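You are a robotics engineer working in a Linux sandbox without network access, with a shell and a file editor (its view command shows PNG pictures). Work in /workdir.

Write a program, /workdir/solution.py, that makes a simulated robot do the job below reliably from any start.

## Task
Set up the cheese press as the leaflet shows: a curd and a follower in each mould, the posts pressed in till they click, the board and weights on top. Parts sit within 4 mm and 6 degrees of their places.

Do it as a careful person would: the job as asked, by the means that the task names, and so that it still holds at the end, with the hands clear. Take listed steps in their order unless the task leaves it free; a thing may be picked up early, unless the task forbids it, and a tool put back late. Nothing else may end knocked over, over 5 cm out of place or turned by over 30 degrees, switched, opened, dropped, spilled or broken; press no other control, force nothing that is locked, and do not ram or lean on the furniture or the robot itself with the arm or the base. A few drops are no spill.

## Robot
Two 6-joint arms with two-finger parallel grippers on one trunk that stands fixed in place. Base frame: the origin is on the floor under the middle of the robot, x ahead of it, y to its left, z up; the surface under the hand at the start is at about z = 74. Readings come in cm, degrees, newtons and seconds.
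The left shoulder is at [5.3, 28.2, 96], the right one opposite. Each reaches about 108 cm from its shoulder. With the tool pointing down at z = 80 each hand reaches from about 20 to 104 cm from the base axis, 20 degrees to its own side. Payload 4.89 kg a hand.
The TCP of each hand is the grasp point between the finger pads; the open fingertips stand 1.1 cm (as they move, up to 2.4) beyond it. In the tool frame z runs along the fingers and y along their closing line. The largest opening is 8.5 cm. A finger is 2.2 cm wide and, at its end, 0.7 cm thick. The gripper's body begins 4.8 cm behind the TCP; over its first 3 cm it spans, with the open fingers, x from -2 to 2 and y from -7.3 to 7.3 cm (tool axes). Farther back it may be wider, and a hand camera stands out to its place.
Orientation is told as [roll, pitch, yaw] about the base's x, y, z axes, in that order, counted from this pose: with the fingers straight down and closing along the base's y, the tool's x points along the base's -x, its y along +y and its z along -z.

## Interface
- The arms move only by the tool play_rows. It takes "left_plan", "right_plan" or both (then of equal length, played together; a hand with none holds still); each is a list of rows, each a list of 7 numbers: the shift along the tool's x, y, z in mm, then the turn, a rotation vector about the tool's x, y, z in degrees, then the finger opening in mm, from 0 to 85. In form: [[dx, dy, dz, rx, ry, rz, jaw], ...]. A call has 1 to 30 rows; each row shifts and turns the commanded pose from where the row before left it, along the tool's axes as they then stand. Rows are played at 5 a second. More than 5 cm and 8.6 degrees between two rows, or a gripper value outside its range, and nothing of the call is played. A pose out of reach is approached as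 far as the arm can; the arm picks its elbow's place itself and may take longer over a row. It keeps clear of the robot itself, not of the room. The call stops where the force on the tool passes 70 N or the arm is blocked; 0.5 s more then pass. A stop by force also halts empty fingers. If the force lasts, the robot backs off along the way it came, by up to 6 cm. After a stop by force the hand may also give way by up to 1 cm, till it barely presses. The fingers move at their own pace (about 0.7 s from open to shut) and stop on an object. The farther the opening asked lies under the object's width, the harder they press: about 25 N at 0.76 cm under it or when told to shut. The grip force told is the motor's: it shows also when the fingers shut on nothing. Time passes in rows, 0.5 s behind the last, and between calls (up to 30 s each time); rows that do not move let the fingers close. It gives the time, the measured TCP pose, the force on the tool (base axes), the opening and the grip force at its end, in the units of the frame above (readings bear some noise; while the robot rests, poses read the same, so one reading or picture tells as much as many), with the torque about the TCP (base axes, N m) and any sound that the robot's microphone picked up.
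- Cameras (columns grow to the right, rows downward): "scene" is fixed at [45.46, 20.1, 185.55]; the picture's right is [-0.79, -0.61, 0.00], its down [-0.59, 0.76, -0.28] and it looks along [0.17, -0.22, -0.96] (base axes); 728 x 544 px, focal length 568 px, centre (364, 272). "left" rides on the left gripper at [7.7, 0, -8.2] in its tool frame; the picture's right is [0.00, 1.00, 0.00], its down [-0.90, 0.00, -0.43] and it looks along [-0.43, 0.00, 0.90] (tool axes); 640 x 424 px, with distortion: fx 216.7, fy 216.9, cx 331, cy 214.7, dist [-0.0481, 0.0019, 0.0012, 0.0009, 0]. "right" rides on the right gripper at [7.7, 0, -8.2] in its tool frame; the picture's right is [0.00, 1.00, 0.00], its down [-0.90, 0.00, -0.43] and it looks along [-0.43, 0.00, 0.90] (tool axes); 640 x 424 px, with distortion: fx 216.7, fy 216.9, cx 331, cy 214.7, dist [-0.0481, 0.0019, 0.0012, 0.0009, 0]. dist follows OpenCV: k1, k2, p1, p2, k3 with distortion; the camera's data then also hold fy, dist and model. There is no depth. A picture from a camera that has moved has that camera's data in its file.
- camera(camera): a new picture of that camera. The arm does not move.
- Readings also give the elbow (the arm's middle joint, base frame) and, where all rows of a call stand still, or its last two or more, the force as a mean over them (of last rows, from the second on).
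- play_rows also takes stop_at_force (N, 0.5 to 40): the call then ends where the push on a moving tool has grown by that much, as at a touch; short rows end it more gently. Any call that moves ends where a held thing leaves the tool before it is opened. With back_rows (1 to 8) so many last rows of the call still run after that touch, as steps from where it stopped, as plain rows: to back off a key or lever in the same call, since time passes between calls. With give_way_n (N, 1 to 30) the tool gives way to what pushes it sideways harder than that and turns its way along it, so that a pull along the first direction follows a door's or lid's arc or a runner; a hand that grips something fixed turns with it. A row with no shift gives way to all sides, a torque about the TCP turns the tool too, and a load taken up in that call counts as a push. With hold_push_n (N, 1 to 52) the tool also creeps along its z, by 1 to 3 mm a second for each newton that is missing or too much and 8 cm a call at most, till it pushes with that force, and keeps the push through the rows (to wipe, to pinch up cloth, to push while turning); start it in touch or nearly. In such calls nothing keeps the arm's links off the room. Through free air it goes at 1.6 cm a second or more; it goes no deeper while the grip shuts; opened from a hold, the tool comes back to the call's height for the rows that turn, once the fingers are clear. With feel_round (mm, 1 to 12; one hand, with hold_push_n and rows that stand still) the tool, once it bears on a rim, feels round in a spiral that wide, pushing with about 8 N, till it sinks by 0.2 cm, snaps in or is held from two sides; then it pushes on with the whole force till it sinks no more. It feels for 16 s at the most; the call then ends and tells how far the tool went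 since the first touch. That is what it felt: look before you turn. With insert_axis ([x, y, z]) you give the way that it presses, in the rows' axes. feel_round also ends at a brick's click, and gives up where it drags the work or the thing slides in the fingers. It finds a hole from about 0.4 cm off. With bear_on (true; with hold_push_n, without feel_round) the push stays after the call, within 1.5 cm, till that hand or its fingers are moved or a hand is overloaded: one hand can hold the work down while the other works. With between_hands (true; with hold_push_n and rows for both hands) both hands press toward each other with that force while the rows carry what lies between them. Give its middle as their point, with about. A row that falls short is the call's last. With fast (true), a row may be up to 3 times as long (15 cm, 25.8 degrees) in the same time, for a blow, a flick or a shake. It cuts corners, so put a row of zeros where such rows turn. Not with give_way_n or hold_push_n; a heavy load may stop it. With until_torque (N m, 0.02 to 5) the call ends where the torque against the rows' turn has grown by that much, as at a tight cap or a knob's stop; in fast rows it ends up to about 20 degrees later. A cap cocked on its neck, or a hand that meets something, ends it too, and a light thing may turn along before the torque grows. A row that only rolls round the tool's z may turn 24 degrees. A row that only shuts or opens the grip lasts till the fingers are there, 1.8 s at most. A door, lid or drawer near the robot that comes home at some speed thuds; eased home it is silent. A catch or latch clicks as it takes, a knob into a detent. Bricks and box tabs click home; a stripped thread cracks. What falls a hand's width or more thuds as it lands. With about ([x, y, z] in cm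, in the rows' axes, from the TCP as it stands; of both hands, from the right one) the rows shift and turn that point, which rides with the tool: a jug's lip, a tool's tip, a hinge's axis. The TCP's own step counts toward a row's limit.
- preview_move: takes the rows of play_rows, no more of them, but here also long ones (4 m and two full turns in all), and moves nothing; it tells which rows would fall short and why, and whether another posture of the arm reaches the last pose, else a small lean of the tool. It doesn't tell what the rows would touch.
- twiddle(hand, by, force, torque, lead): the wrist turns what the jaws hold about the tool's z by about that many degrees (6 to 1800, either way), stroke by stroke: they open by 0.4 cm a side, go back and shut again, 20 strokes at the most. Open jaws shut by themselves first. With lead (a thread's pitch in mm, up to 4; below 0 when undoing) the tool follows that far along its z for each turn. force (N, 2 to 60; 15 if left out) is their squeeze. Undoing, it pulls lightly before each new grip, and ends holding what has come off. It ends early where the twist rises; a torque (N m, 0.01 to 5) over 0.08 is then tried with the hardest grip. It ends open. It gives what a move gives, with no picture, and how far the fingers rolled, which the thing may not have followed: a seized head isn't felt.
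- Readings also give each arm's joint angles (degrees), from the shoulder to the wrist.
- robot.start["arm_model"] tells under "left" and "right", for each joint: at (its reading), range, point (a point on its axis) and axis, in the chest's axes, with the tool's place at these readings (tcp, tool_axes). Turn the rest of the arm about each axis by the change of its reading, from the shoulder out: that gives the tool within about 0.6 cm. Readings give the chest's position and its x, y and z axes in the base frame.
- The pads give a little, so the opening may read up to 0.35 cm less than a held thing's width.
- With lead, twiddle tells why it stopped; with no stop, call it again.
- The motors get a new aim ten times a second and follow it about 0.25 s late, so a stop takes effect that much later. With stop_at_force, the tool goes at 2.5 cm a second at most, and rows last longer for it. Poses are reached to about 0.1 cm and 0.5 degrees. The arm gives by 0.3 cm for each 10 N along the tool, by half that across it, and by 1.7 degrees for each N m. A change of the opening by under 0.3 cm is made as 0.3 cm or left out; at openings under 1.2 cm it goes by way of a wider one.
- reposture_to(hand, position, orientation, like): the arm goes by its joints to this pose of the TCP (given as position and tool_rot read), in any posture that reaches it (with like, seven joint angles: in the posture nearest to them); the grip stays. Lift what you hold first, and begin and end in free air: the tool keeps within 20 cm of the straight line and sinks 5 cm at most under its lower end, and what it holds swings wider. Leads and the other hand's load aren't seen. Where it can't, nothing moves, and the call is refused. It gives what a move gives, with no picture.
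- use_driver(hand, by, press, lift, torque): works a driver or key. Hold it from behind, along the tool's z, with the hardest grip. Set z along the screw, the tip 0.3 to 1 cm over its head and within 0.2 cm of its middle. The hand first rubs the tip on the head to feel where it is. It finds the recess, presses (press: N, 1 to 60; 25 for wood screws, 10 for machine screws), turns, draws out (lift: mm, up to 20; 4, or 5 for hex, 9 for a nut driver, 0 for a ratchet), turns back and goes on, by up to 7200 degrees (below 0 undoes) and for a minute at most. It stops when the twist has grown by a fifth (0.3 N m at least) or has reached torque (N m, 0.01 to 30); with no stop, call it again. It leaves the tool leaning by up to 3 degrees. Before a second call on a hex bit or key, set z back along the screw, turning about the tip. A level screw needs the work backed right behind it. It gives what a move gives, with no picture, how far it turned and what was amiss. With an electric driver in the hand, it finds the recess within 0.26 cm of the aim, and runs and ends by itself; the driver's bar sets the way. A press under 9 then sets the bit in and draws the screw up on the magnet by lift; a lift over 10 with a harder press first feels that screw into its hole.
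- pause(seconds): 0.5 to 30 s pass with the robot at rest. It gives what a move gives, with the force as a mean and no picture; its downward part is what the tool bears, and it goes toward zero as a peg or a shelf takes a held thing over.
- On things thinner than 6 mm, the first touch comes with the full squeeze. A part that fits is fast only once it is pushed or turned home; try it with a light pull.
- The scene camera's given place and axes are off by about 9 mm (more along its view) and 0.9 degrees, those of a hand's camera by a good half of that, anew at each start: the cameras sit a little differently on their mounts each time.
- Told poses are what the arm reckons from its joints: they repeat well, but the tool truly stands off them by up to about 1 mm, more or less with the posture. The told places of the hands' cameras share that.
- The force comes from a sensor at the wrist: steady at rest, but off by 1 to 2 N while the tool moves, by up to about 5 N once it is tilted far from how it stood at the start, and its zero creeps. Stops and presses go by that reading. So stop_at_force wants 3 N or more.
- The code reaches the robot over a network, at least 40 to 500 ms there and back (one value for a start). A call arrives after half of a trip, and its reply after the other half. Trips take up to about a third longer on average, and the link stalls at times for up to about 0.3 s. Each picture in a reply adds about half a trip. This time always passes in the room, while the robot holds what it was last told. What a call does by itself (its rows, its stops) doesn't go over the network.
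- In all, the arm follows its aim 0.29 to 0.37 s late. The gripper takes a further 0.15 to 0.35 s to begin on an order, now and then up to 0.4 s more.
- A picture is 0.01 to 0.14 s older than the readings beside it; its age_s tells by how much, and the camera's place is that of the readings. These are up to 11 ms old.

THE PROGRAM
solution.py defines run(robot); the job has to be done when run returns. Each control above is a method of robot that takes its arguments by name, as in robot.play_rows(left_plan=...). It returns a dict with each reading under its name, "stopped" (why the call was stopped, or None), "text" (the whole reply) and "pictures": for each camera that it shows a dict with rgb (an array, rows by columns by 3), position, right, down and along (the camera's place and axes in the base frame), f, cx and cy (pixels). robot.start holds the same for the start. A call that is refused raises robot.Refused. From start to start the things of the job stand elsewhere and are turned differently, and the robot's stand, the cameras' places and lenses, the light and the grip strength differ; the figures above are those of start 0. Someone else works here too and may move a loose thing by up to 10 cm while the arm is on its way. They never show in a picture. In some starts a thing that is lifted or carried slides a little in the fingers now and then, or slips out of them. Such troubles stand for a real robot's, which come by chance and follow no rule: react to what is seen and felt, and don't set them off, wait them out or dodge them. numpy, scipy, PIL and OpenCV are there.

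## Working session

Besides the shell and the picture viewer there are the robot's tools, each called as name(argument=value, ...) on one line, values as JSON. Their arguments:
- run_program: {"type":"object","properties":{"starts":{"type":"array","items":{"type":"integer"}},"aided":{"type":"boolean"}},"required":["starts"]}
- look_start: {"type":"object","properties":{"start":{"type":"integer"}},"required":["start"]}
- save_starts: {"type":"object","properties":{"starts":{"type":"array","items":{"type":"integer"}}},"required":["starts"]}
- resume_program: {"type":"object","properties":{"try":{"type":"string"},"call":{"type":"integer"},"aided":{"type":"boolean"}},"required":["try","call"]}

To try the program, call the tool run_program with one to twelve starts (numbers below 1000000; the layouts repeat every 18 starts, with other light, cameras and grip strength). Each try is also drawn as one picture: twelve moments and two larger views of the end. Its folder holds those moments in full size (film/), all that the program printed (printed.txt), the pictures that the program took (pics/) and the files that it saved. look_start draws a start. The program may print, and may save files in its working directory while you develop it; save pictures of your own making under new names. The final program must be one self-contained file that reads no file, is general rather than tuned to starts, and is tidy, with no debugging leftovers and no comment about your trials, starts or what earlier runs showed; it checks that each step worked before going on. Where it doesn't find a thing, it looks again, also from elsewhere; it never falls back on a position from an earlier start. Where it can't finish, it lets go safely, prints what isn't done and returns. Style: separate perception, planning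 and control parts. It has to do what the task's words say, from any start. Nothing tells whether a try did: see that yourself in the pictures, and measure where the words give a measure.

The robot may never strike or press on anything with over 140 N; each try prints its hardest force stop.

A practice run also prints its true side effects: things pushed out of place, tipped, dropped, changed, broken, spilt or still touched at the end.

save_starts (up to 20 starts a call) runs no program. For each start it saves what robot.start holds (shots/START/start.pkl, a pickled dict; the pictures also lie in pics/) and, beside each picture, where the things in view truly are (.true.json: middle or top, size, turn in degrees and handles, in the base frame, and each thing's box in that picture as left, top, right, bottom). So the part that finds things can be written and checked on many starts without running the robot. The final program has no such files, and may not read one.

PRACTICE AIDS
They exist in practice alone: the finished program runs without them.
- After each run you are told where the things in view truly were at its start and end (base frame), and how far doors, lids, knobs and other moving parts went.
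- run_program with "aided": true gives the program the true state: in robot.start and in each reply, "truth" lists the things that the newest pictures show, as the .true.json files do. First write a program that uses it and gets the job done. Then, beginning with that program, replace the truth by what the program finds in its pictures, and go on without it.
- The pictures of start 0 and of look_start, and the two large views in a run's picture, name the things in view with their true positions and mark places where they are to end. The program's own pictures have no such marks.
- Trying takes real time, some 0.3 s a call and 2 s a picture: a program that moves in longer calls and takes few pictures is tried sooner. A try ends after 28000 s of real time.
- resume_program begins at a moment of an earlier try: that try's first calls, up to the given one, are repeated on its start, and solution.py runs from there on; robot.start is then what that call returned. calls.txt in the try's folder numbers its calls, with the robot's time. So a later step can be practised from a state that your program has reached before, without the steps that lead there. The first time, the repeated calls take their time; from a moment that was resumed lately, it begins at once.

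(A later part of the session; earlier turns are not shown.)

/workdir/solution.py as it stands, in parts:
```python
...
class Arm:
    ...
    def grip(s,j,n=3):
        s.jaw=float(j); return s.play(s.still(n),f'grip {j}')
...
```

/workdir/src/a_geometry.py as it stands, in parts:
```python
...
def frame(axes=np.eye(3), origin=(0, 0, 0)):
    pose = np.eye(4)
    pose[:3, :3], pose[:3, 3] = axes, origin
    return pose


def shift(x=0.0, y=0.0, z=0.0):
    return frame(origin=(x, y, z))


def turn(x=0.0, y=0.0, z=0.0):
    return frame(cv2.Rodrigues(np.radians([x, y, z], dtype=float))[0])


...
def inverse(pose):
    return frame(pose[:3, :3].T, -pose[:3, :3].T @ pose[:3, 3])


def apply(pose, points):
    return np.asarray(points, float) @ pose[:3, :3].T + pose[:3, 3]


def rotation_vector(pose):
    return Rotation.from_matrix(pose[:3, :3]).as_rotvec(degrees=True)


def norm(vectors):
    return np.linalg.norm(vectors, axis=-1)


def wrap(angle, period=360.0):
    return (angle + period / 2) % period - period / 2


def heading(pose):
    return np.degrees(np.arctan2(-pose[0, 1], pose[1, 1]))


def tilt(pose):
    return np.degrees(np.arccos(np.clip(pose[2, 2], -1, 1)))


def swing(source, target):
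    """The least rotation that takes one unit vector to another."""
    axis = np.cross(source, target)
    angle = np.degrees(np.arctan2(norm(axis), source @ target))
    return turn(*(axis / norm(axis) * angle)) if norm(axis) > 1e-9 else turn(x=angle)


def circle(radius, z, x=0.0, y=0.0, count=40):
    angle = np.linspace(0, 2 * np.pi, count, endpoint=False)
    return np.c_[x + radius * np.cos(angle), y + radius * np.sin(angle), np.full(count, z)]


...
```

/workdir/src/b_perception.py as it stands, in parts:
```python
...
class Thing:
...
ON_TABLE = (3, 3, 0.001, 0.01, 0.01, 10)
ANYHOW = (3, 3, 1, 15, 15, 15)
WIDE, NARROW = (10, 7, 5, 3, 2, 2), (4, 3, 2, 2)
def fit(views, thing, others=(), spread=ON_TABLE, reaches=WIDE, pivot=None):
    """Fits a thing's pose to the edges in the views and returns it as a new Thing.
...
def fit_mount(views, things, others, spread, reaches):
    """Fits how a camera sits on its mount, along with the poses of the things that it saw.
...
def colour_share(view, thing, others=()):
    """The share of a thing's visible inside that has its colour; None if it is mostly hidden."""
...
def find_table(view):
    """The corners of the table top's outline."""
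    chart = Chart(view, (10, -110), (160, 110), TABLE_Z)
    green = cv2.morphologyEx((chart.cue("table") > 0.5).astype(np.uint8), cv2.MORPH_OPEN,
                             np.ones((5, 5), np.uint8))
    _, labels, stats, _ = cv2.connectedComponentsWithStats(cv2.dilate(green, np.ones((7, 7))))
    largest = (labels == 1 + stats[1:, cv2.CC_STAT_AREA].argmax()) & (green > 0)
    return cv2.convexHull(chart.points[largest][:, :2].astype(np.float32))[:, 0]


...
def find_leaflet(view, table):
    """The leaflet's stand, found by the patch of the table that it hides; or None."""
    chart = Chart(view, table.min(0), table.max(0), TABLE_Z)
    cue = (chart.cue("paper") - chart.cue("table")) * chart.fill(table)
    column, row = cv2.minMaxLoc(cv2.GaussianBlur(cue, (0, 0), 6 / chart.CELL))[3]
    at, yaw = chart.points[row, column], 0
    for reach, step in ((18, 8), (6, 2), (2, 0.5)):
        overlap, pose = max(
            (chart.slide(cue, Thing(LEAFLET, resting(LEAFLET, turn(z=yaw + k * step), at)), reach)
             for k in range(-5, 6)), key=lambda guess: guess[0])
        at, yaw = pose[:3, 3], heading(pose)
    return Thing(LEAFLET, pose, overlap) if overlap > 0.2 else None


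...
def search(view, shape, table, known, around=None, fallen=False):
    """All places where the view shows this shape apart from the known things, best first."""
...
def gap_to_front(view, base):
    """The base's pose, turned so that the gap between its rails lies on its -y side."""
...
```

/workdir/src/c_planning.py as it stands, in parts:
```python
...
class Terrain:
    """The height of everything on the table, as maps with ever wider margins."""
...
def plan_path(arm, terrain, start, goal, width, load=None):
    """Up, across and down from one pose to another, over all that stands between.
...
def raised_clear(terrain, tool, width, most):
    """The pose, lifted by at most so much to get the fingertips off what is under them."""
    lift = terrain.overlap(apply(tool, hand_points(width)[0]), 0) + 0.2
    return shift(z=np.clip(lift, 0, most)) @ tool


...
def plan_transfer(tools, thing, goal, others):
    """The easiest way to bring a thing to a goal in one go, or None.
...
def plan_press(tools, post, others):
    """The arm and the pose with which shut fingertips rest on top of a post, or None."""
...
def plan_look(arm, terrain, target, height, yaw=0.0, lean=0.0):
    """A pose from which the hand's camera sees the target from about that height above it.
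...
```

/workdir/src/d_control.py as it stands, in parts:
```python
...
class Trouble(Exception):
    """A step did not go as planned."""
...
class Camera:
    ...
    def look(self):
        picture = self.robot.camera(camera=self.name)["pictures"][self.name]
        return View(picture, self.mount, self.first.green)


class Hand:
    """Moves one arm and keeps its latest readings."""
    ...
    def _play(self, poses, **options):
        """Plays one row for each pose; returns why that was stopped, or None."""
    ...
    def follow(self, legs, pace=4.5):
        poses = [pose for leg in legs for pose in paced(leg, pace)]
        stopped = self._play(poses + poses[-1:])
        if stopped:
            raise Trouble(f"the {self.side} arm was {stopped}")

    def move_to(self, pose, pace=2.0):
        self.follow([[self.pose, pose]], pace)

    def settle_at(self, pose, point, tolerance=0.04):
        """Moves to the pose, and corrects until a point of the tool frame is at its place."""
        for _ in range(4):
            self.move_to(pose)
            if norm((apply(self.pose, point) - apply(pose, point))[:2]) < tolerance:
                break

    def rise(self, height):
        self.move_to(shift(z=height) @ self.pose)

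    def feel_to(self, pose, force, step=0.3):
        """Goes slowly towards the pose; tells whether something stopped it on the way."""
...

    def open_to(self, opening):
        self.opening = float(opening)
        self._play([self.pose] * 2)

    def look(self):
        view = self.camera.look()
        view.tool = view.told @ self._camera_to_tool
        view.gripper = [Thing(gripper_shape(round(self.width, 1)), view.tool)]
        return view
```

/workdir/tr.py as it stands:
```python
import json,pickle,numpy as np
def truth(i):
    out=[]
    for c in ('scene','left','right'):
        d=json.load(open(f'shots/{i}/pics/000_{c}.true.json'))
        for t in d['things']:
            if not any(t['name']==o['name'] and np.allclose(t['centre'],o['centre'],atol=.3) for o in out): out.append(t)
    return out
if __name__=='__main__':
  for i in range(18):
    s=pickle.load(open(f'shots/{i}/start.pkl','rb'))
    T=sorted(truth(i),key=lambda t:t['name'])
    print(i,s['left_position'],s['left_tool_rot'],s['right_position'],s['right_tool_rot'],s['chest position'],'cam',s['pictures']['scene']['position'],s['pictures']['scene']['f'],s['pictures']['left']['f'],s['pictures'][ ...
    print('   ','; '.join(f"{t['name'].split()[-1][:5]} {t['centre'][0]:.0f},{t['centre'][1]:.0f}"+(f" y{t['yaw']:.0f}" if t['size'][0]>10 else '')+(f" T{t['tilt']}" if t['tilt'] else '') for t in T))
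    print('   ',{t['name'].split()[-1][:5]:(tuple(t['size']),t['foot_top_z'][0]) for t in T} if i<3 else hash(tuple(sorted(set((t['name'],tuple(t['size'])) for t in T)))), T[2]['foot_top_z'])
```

View /workdir/pics/a.png

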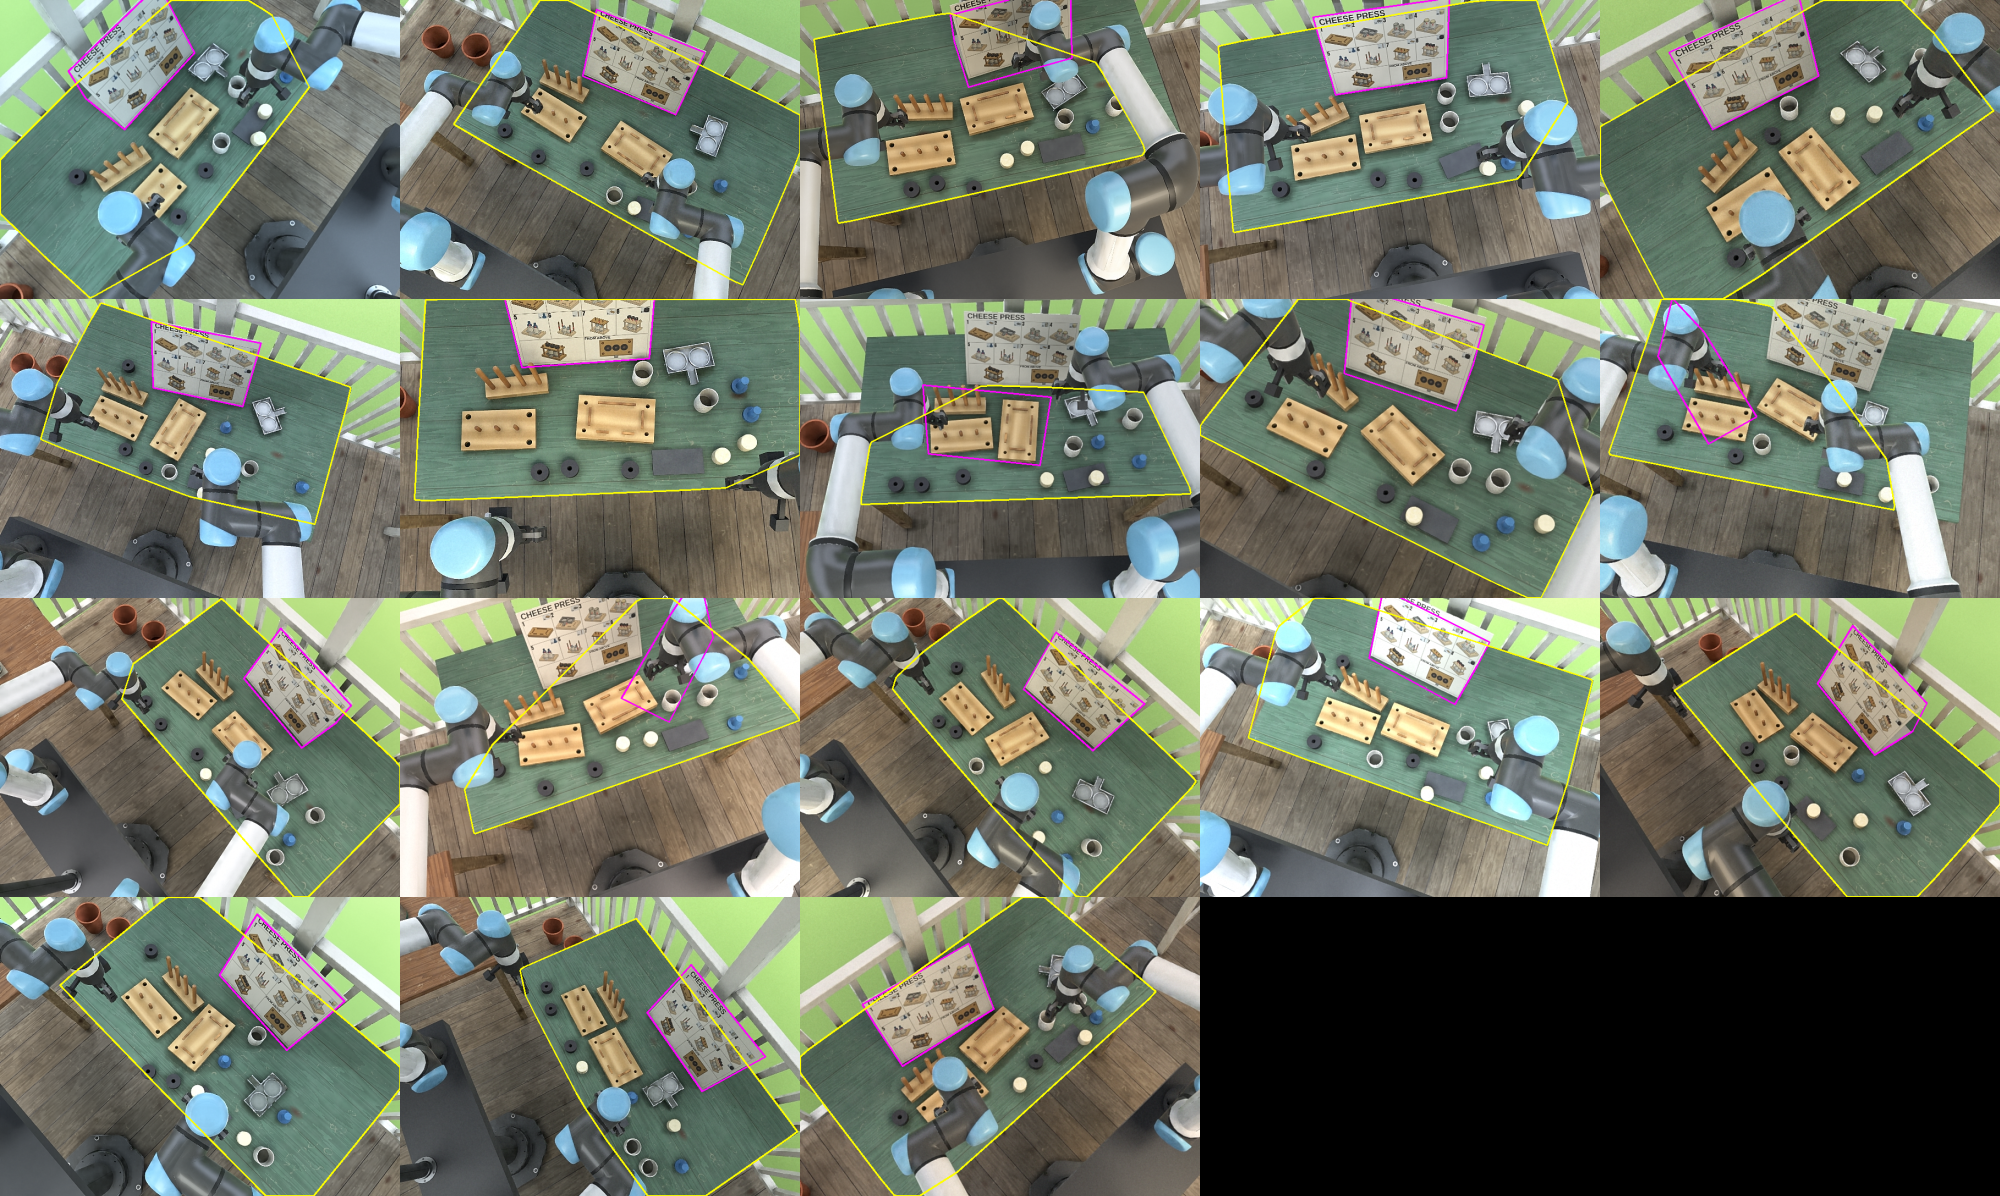

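```bash
cd /workdir; python - <<'E'
p='src/b_perception.py';s=open(p).read()
s=s.replace('''    largest = (labels == 1 + stats[1:, cv2.CC_STAT_AREA].argmax()) & (green > 0)
    return cv2.convexHull(chart.points[largest][:, :2].astype(np.float32))[:, 0]''','''    areas = stats[1:, cv2.CC_STAT_AREA]
    large = np.isin(labels, 1 + np.flatnonzero(areas > 0.15 * areas.max())) & (green > 0)
    return cv2.convexHull(chart.points[large][:, :2].astype(np.float32))[:, 0]''')
s=s.replace("if overlap > 0.2 else None","if overlap > 0.4 else None")
s+='''

def locate(view, thing, others, table):
    """A loose thing's pose in a close view, at or near where it was thought to be; or None."""
    others = [other for other in others if other is not thing]
    found = fit([view], thing, others)
    if found.match < 0.8:
        loose = fit([view], found, others, ANYHOW)
        found = loose if loose.match > found.match + 0.15 else found
    if found.match < 0.4 or (colour_share(view, found, others) or 1) < 0.4:
        nearby = search(view, thing.shape, table, others, around=thing.middle)
        return nearby[0] if nearby and nearby[0].match > 0.35 else None
    return found


def locate_held(view, load, others):
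    """The pose in the tool frame of what the fingers hold, as the hand's camera sees it."""
    def fitted(start, spread):
        thing = Thing(load.shape, view.tool @ start @ load.pose)
        return fit([view], thing, others, spread, pivot=view.tool)

    spin = 5 if load.shape.period else 0.01
    best = fitted(np.eye(4), (0.1, 0.1, 0.01, 0.5, 0.5, spin))
    if best.match < 0.7:
        slid = max((fitted(shift(z=slide) @ turn(y=angle), (1, 0.1, 1, 0.5, 10, spin))
                    for slide in (0, 1) for angle in range(-18, 19, 6)), key=lambda t: t.match)
        best = slid if slid.match > best.match + 0.15 else best
    return Thing(load.shape, inverse(view.tool) @ best.pose, best.match)

'''
open(p,'w').write(s)
E
cat > src/e_job.py <<'E'
# =============================================================================
# The job
# =============================================================================

@dataclass(eq=False)
class Seat:
    """A place for a part, in the frame of the part that gives it its position."""
    shape: Shape
    offset: np.ndarray
    entry: float = 0.0          # how far above the seat the part first meets its guides
    support: "Seat" = None
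    thing: Thing = None

    @property
    def pose(self):
        return self.offset if self.support is None else self.support.thing.pose @ self.offset


def press_seats(base):
    """The seats of the press in the leaflet's order."""
    def remoteness(spot):
        return -norm(apply(base.thing.pose, [*spot, 0])[:2])

    pan = Seat(PAN, shift(z=BASE_TOP), 0.6, base)
    rings = sorted(((x, 0) for x in RINGS), key=remoteness)
    moulds = [Seat(MOULD, shift(*at, PAN_FLOOR), PAN.height - PAN_FLOOR, pan) for at in rings]
    fillings = [Seat(shape, shift(z=z), MOULD.height - z, mould) for shape, z in (
        (CURD, MOULD_FLOOR), (FOLLOWER, MOULD_FLOOR + CURD.height)) for mould in moulds]
    posts = [Seat(POST, shift(*at, BASE_TOP - TENON), TENON, base)
             for at in sorted(SOCKETS, key=remoteness)]
    stack = BASE_TOP + PAN_FLOOR + MOULD_FLOOR + CURD.height + FOLLOWER.height
    board = Seat(BOARD, shift(z=stack), BASE_TOP - TENON + POST.height - stack, base)
    weights = [Seat(WEIGHT, shift(x, 0, BOARD_TOP), BOARD.height - BOARD_TOP, board) for x in PEGS]
    return [pan] + moulds + fillings + posts + [board] + weights


def aligned(shape, pose, goal):
    """The goal, spun as far as the shape's symmetry allows to be nearest to the pose."""
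    relative = inverse(goal) @ pose
    spin = heading(swing(relative[:3, 2], UP) @ relative)
    return goal @ turn(z=spin - wrap(spin, shape.period) if shape.period else spin)


PARTS = {BOARD: 1, PAN: 1, CURD: 2, MOULD: 2, FOLLOWER: 2, WEIGHT: 3}
LOOKS = [(26, 0, 0), (17, 80, 0), (17, 0, 30), (17, -80, 0), (15, 0, -10)]
NUDGES = [np.zeros(3)] * 2 + list(circle(0.15, 0, count=6)) + list(circle(0.3, 0, count=10))


class Job:
    def __init__(self, robot):
        self.overhead = Camera(robot, "scene")
        self.hands = {hand.arm: hand for hand in (Hand(robot, "left"), Hand(robot, "right"))}
        self.things, self.seats = [], []
        self.table = self.base = self.rack = None

    # ---- moving about ----

    def travel(self, hand, goal, opening=None, legs=3):
        """Brings a hand over everything to the goal; with two legs it stays above it."""
        for other in self.hands.values():
            if other is not hand and goal is not hand.arm.home:
                self.park(other)
        width = round(max(hand.width, opening or 0), 1)
        path = plan_path(hand.arm, Terrain(self.things), hand.pose, goal, width, hand.load)
        if path is None:
            raise Trouble(f"there is no free way for the {hand.side} arm")
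        if opening is not None:
            hand.follow(path[:1])
            hand.opening, path = opening, path[1:legs]
        hand.follow(path[:legs], pace=3.0 if hand.load else 4.5)

    def park(self, hand):
        if norm(hand.pose[:3, 3] - hand.arm.home[:3, 3]) > 3:
            self.travel(hand, hand.arm.home)

    def look_at(self, hand, target, *how):
        pose = plan_look(hand.arm, Terrain(self.things), target, *how)
        if pose is None:
            return None
        self.travel(hand, pose, opening=8.5)
        return hand.look()

    def tools(self):
        return {arm: hand.pose for arm, hand in self.hands.items()}

    # ---- keeping track of things ----

    def seated(self):
        return [seat.thing for seat in self.seats if seat.thing is not None]

    def loose(self, shape):
        return [t for t in self.things if t.shape is shape and t not in self.seated()]

    def move_thing(self, thing, pose):
        """Notes a new pose for a thing and for all that stands on it."""
        change = pose @ inverse(thing.pose)
        for seat in self.seats + self.slots:
            if seat.thing is not None and seat.support.thing is thing:
                self.move_thing(seat.thing, change @ seat.thing.pose)
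        thing.pose = pose

    def survey(self):
        for hand in self.hands.values():
            self.park(hand)
        view = self.overhead.look()
        self.take_stock(view)
        return view

    def take_stock(self, view):
        self.table = find_table(view)
        leaflet = find_leaflet(view, self.table)
        self.things = [leaflet] if leaflet else []
        for shape, count in {BASE: 1, BOARD: 1, RACK: 1, **PARTS}.items():
            self.things += [t for t in search(view, shape, self.table, self.things)[:count] if t.match > 0.3]
        self.base, self.rack = (Seat(s, np.eye(4), thing=self.loose(s)[0]) for s in (BASE, RACK))
        self.slots = [Seat(POST, shift(x, 0, RACK_TOP - TENON), TENON, self.rack) for x in RACK_SLOTS]
        for slot in self.slots:
            slot.thing = Thing(POST, slot.pose)
            self.things.append(slot.thing)

    def calibrate(self, overview):
        """Works out how the cameras sit on their mounts, from views of the base."""
        for hand in self.hands.values():
            base, views = self.base.thing, []
            for how in LOOKS:
                view = self.look_at(hand, base.middle, *how)
                if view is not None and not views:
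                    found = search(view, BASE, self.table, [], around=base.middle)
                    found = min(found, key=lambda t: norm(t.middle - base.middle))
                    change = aligned(BASE, base.pose, found.pose) @ inverse(base.pose)
                    overview.pose = change @ overview.pose
                    for thing in self.things:
                        thing.pose = change @ thing.pose
                views += [view] if view else []
            targets = [base] + self.loose(BOARD)
            hand.camera.mount, found, agreement = fit_mount(views, targets, self.things, ON_TABLE, WIDE + (2, 2))
            for thing, new in zip(targets, found):
                thing.pose = new.pose
        pose = gap_to_front(views[0], base)
        targets = [t for t in self.things if t.shape in PARTS or t is base]
        self.overhead.mount = fit_mount([overview], [base] + self.loose(BOARD), self.things, (0.01,) * 6, WIDE)[0]
        self.take_stock(overview)
        self.base.thing.pose = pose

    # ---- the steps for one part ----

    def choose(self, seat):
        plans = [plan_transfer(self.tools(), thing, seat.pose, self.things)
                 for thing in self.loose(seat.shape)]
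        plans = [plan for plan in plans if plan is not None]
        if not plans:
            raise Trouble(f"no {seat.shape.name} is within reach")
        return min(plans, key=lambda plan: plan.cost)

    def observe(self, hand, thing):
        """Looks at a loose thing from close by; tells how far it is from where it was thought."""
        view, before = hand.look(), thing.middle
        if any(slot.thing is thing for slot in self.slots):
            rack = locate(view, self.rack.thing, self.things, self.table)
            if rack is not None:
                self.move_thing(self.rack.thing, aligned(RACK, self.rack.thing.pose, rack.pose))
        found = locate(view, thing, self.things, self.table)
        if found is None:
            raise Trouble(f"the {thing.shape.name} is not where it was seen")
        thing.pose = found.pose
        return norm(thing.middle - before)

    def pick(self, seat):
        plan = self.choose(seat)
        thing = plan.thing
        for _ in range(6):
            hand = self.hands[plan.arm]
            self.travel(hand, plan.pick, plan.grip.approach, legs=2)
            moved = self.observe(hand, thing)
            if moved > 1.0:
                plan = plan_transfer(self.tools(), thing, seat.pose, self.things)
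                if plan is None:
                    break
                continue
            plan = plan_transfer({plan.arm: hand.pose}, thing, seat.pose, self.things)
            if plan is None:
                break
            load = plan.load
            self.travel(hand, plan.pick, plan.grip.approach, legs=2)
            hand.feel_to(plan.pick, 5, 0.5)
            if self.observe(hand, thing) < 0.4 and norm((hand.pose - plan.pick)[:3, 3]) < 0.5:
                hand.settle_at(thing.pose @ inverse(load.pose), np.zeros(3), 0.08)
                hand.open_to(plan.grip.squeeze)
                if abs(hand.width - plan.grip.width + 0.1) > 0.35:
                    raise Trouble(f"the fingers missed the {thing.shape.name}")
                hand.load = Thing(thing.shape, inverse(hand.pose) @ thing.pose)
                self.things.remove(thing)
                for slot in self.slots:
                    slot.thing = None if slot.thing is thing else slot.thing
                hand.move_to(shift(z=2) @ hand.pose, 0.6)
                return hand, plan
        raise Trouble(f"the {thing.shape.name} could not be taken")

    def aim(self, hand, seat):
        """The tool's pose that puts the load in the seat, from a picture that shows both."""
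        view = hand.look()
        load = locate_held(view, hand.load, self.things)
        if load.match > 0.3:
            hand.load = load
        held = Thing(load.shape, view.tool @ hand.load.pose)
        for support, reaches in ((self.base, WIDE), (seat.support, NARROW)):
            found = fit([view], support.thing, self.things + [held], reaches=reaches)
            if found.match > 0.4:
                self.move_thing(support.thing, found.pose)
        return aligned(seat.shape, held.pose, seat.pose) @ inverse(hand.load.pose)

    def put(self, hand, plan, seat):
        hover = shift(z=seat.entry + 0.5)
        self.travel(hand, hover @ shift(z=1) @ aligned(seat.shape, plan.place @ plan.load.pose, seat.pose) @ inverse(hand.load.pose), legs=2)
        goal = self.aim(hand, seat)
        for index, nudge in enumerate(NUDGES):
            if index < 2:
                hand.move_to(frame(goal[:3, :3], [*goal[:2, 3], max(hand.pose[2, 3], (hover @ goal)[2, 3])]))
                hand.move_to(hover @ goal)
                goal = self.aim(hand, seat)
            hand.settle_at(shift(*nudge) @ hover @ goal, hand.load.pose[:3, 3])
            if seat.shape is CURD:
                goal = raised_clear(Terrain(self.things), goal, plan.grip.width, 6.0)
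            if hand.sink_to(goal[2, 3] - (0 if seat.shape is CURD else 0.3), goal[2, 3] + 0.3):
                break
            hand.move_to(hover @ goal)
        else:
            raise Trouble(f"the {seat.shape.name} does not go into its place")
        hand.open_to(plan.grip.release)
        seat.thing, hand.load = Thing(seat.shape, seat.pose), None
        self.things.append(seat.thing)
        self.travel(hand, hand.pose, legs=1)
        view = hand.look()
        found = fit([view], seat.thing, self.things, reaches=NARROW)

    def press_home(self, post):
        arm, tool = plan_press(self.tools(), post, self.things)
        hand = self.hands[arm]
        self.travel(hand, shift(z=0.6) @ tool, 0.0)
        hand.settle_at(shift(z=0.6) @ tool, np.zeros(3), 0.08)
        hand.clicked = False
        if hand.feel_to(shift(z=-0.5) @ tool, 5):
            hand.press(50)
        hand.rise(3)

    def build(self):
        self.calibrate(self.survey())
        self.seats = press_seats(self.base)
        for seat in self.seats:
            hand, plan = self.pick(seat)
            hand.clicked = False
            self.put(hand, plan, seat)
            if seat.shape is POST and not hand.clicked:
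                self.press_home(seat.thing)
        for hand in self.hands.values():
            self.park(hand)


def run(robot):
    Job(robot).build()
E
python - <<'E'
p='/workdir/src/d_control.py';s=open(p).read()
s=s.replace('''    def open_to(self, opening):''','''    def sink_to(self, lowest, enough):
        """Lowers the tool, letting guides lead it aside; tells whether it got low enough."""
        for _ in range(5):
            height = self.pose[2, 3]
            self.feel_to(shift(z=lowest - height) @ self.pose, 6)
            if self.pose[2, 3] < enough or self.pose[2, 3] > height - 0.06:
                break
        return self.pose[2, 3] < enough

    def press(self, force):
        """From a touch, pushes straight down with this force by loading the arm's spring."""
        touch, axis = self.pose, self.pose[:3, 2]
        give = -0.015 * force * (UP + axis[2] * axis)
        ramp_up = [shift(*share * give) @ touch for share in np.linspace(0, 1, 9)]
        self._play(ramp_up + ramp_up[-1:] * 2 + ramp_up[::-2])

    def open_to(self, opening):''')
open(p,'w').write(s)
E
cat > dev/z_debug.py <<'E'


# ---------------------------------------------------------------- development only
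import pickle as _pk, traceback as _tb, sys as _sys, time as _time
np.set_printoptions(precision=2, suppress=True, linewidth=200)
_SH={'cheese press base':BASE,'drip pan':PAN,'cheese mould':MOULD,'curd round':CURD,'follower':FOLLOWER,'pressing board':BOARD,'iron weight':WEIGHT,'press post':POST}
_REC=[];_LOG=[];_TRUTH=[[]]
def _log(*a):
    _LOG.append(f'[{len(_REC)-1}] '+' '.join(str(x) for x in a))
class _Robot:
    def __init__(s,r):
        s.r=r;s.start=r.start;s.Refused=r.Refused;s.keep('start',{},r.start)
    def keep(s,name,k,rep):
        d=dict(rep);d['pictures']={c:{a:b for a,b in p.items() if a!='rgb'} for c,p in rep.get('pictures',{}).items()}
        _REC.append((name,k,d))
        if name=='camera':_TRUTH[0]=rep.get('truth') or []
    def __getattr__(s,name):
        def f(**k):
            rep=getattr(s.r,name)(**k);s.keep(name,k,rep)
            if name=='play_rows':
                side='left' if 'left_plan' in k else 'right';rows=k[side+'_plan']
                who=[fr.name for fr in _tb.extract_stack()[-6:-2]]
                _log('   ',side[0],'/'.join(who[-3:]),len(rows),'t',rep['t'],rep[side+'_position'],rep[side+'_tool_rot'],'F',rep[side+'_contact_force'],'w',rep[side+'_gripper_width'],rep[side+'_grasp_force'],'STOP '+rep['stopped'][:110] if rep['stopped'] else '',*[l for l in rep['text'].split('\n') if 'heard' in l])
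            return rep
        return f
def _err(t,pose=None):
    if t is None: return 'None'
    pose=t.pose if pose is None else pose
    c=apply(pose,t.shape.middle+([0,-2.3,0] if t.shape is PAN else [0,0,.3] if t.shape is BASE else 0))
    s=f'{t.shape.name} m{t.match:.2f} at {c} h{heading(pose):.1f} t{tilt(pose):.1f}'
    T=[x for x in _TRUTH[0] if _SH.get(x['name']) is t.shape]
    if T:
        x=min(T,key=lambda x:norm(c-x['centre']));s+=f" ERR {c-x['centre']} tilt {x['tilt']}"+(f" dyaw {wrap(heading(pose)-x['yaw'],360 if t.shape is not BOARD else 180):.1f}" if t.shape.period else '')
    return s
def _wrap(name,show):
    old=globals()[name]
    def new(*a,**k):
        r=old(*a,**k);caller=_sys._getframe(1).f_code.co_name
        m=show(caller,r,*a)
        if m:_log(name,'<',caller,m)
        return r
    globals()[name]=new
_wrap('fit',lambda c,r,*a:None if c in('search','fitted','<genexpr>','<listcomp>') else _err(r))
_wrap('locate',lambda c,r,*a:_err(r))
_wrap('locate_held',lambda c,r,v,l,*a:_err(r,v.tool@r.pose)+f' shift {r.pose[:3,3]-l.pose[:3,3]} rot {rotation_vector(r.pose@inverse(l.pose))}')
_wrap('search',lambda c,r,v,sh,*a:sh.name+': '+' | '.join(_err(t) for t in r[:4] if t.match>.2))
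_wrap('fit_mount',lambda c,r,*a:f'{r[0][:3,3]} {rotation_vector(r[0])} agree {np.array(r[2])} '+' | '.join(_err(t) for t in r[1][:2]))
_wrap('plan_transfer',lambda c,r,*a:None if c in('<genexpr>','<listcomp>') else r and f'{r.arm.side} cost {r.cost:.1f} lean {180-tilt(r.pick):.0f} {180-tilt(r.place):.0f} yaw {r.arm.yaw(r.pick):.0f} {r.arm.yaw(r.place):.0f} grip {r.grip.width}')
_run=run;_print=print
def print(*a):
    _log('PRINT',*a);_print(f'[{len(_REC)-1}]',*a)
def run(robot,save=True):
    r=_Robot(robot);t0=_time.process_time()
    try:_run(r)
    except Exception:
        print(_tb.format_exc()[-700:])
        if save:
            for c in('scene','left','right'):r.camera(camera=c)
    _print('calls',len(_REC),'pics',sum(x[0]=='camera' for x in _REC),'cpu',round(_time.process_time()-t0),'snaps',sum('snap' in x[2].get('text','') for x in _REC))
    if save:
        open('log.txt','w').write('\n'.join(_LOG)+'\n');_pk.dump(_REC,open('rec.pkl','wb'))
E
cat > build.sh <<'E'
#!/bin/bash
cd /workdir
python - "$1" <<'P'
import glob,sys
s='\n\n\n'.join(open(f).read().strip('\n') for f in sorted(glob.glob('src/[a-y]_*.py')))+'\n'
if sys.argv[1]!='final': s+=open('dev/z_debug.py').read()
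open('solution.py','w').write(s)
P
python -c "import solution" && wc -l solution.py
E
chmod +x build.sh; ./build.sh; python dev/t3.py 6 7 9 11
```

```text
1452 solution.py
6  drip r10s/4 moul r10/1 r20/2 curd r10/1 r0/0 foll r10/1 r0/0 post l20/2(r0) l10/1(l0) l10/1(r0) l10/1(l0) boar l0/0 weig l0/0 l0/1 r0/1 6
7  drip r0s/4 moul r0/0 r0/0 curd r0/0 r0/0 foll r0/0 r0/0 post l0/1(r0) l0/0(l0) l0/1(r0) l0/0(l0) boar l0/1 weig l0/0 l0/0 l0/0 5
9  drip r0/1 moul l0/0 r0/0 curd r0/0 r0/0 foll r0/0 r0/0 post l0/1(r0) l0/1(l0) l0/1(r0) l0/0(l0) boar l0/0 weig r0/0 l0/1 l0/1 5
11  drip r0/1 moul r0/0 r0/0 curd r0/0 r0/0 foll r0/0 r0/0 post r10/1(r0) r20/2(r0) l10/1(r0) l0/0(r0) boar r0/0 weig r0/0 r0/1 l0/1 7
```

run_program(starts=[0,7], aided=true)

```text
start 0: the program ran to its end; ended at 681 s after 391 calls; force stops 0; side effects: none; picture: runs/004_start0/film.png
truly, at the start (base frame, cm): cheese press base middle [76.8, -8.4, 75.8], turned -90.0 degrees; drip pan middle [83.3, -34.2, 75.0], turned -90.0 degrees; cheese mould middle [70.2, -31.7, 77.3], turned -96.0 degrees; curd round middle [51.5, -20.4, 76.5], turned 83.0 degrees; follower middle [69.6, -49.2, 76.9], turned 67.0 degrees; cheese mould middle [61.0, -10.1, 77.3], turned 119.0 degrees; curd round middle [55.9, -30.5, 76.8], turned 94.0 degrees; follower middle [58.1, -48.7, 76.9], turned -172.0 degrees; pressing board middle [67.8, 20.9, 76.4], turned -92.0 degrees; iron weight middle [56.4, 19.5, 75.3], turned 91.0 degrees; iron weight middle [93.4, 31.3, 75.3], turned -106.0 degrees; iron weight middle [59.3, 0.8, 75.3], turned -82.0 degrees; press post middle [84.5, 26.0, 83.1], turned -105.0 degrees; press post middle [83.2, 21.1, 83.1], turned -105.0 degrees; press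 post middle [82.0, 16.3, 83.1], turned -105.0 degrees; press post middle [80.7, 11.5, 83.1], turned -105.0 degrees
truly, at the end (base frame, cm): cheese press base middle [76.8, -8.4, 75.8], turned -90.0 degrees; drip pan middle [74.5, -8.5, 78.0], turned -90.0 degrees; cheese mould middle [76.8, -4.6, 80.7], turned -52.0 degrees; cheese mould middle [76.8, -12.2, 80.7], turned 116.0 degrees; follower middle [76.9, -4.6, 84.7], turned -167.0 degrees; pressing board middle [76.8, -8.4, 90.0], turned -90.0 degrees; iron weight middle [76.8, -2.4, 90.3], turned 136.0 degrees; iron weight middle [76.7, -14.5, 90.3], turned -165.0 degrees; iron weight middle [76.7, -8.4, 90.3], turned -81.0 degrees; press post middle [81.3, 1.4, 83.6], turned -179.0 degrees; press post middle [72.3, -18.2, 83.6], turned -105.0 degrees; press post middle [72.3, 1.4, 83.6], turned -104.0 degrees; press post middle [81.3, -18.2, 83.6], turned -118.0 degrees
calls 392 pics 87 cpu 26 snaps 4

start 7: the program ran to its end; ended at 101 s after 48 calls; force stops 0; side effects: none; picture: runs/004_start7/film.png
truly, at the start (base frame, cm): cheese press base middle [64.4, -0.1, 75.8], turned 174.0 degrees; drip pan middle [72.5, -27.8, 75.0], turned -76.0 degrees; cheese mould middle [56.5, -20.0, 77.3], turned -22.0 degrees; curd round middle [44.2, -27.4, 76.8], turned 95.0 degrees; follower middle [50.6, -44.6, 76.9], turned -108.0 degrees; cheese mould middle [67.1, -43.6, 77.3], turned -18.0 degrees; curd round middle [44.4, -9.4, 76.0], turned -142.0 degrees; follower middle [58.8, -30.1, 76.9], turned -172.0 degrees; pressing board middle [63.5, 22.0, 76.4], turned -87.0 degrees; iron weight middle [44.4, 45.9, 75.3], turned -99.0 degrees; iron weight middle [44.0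, 36.4, 75.3], turned 94.0 degrees; iron weight middle [46.7, 21.2, 75.3], turned 132.0 degrees; press post middle [76.0, 30.0, 83.1], turned -91.0 degrees; press post middle [76.0, 25.0, 83.1], turned -91.0 degrees; press post middle [75.9, 20.0, 83.1], turned -91.0 degrees; press post middle [75.8, 15.0, 83.1], turned -91.0 degrees
truly, at the end (base frame, cm): cheese press base middle [64.4, -0.1, 75.8], turned 174.0 degrees; drip pan middle [71.3, -20.9, 75.0], turned -97.0 degrees; cheese mould middle [56.5, -20.0, 77.3], turned -22.0 degrees; curd round middle [44.2, -27.4, 76.8], turned 95.0 degrees; cheese mould middle [67.1, -43.6, 77.3], turned -18.0 degrees; curd round middle [44.4, -9.4, 76.0], turned -142.0 degrees; follower middle [58.8, -30.1, 76.9], turned -172.0 degrees; pressing board middle [63.5, 22.0, 76.4], turned -87.0 degrees; iron weight middle [44.4, 45.9, 75.3], turned -99.0 degrees; iron weight middle [44.0, 36.4, 75.3], turned 94.0 degrees; iron weight middle [46.7, 21.2, 75.3], turned 132.0 degrees; press post middle [76.0, 30.0, 83.1], turned -91.0 degrees; press post middle [76.0, 25.0, 83.1], turned -91.0 degrees; press post middle [75.9, 20.0, 83.1], turned -91.0 degrees; press post middle [75.8, 15.0, 83.1], turned -91.0 degrees; leaflet middle [94.1, -1.7, 87.3], turned -94.0 degrees
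[45] line 1345, in put
    self.travel(hand, hover @ shift(z=1) @ aligned(seat.shape, plan.place @ plan.load.pose, seat.pose) @ inverse(hand.load.pose), legs=2)
    ~~~~~~~~~~~^^^^^^^^^^^^^^^^^^^^^^^^^^^^^^^^^^^^^^^^^^^^^^^^^^^^^^^^^^^^^^^^^^^^^^^^^^^^^^^^^^^^^^^^^^^^^^^^^^^^^^^^^^^^^^^^^^^^^^^^^^
  File "solution.py", line 1201, in travel
    hand.follow(path[:legs], pace=3.0 if hand.load else 4.5)
    ~~~~~~~~~~~^^^^^^^^^^^^^^^^^^^^^^^^^^^^^^^^^^^^^^^^^^^^^
  File "solution.py", line 1081, in follow
    raise Trouble(f"the {self.side} arm was {stopped}")
<run_path>.Trouble: the right arm was stopped in row 8 (right hand): the held thing left the tool; the commanded pose is now the measured one

calls 49 pics 16 cpu 9 snaps 0
```

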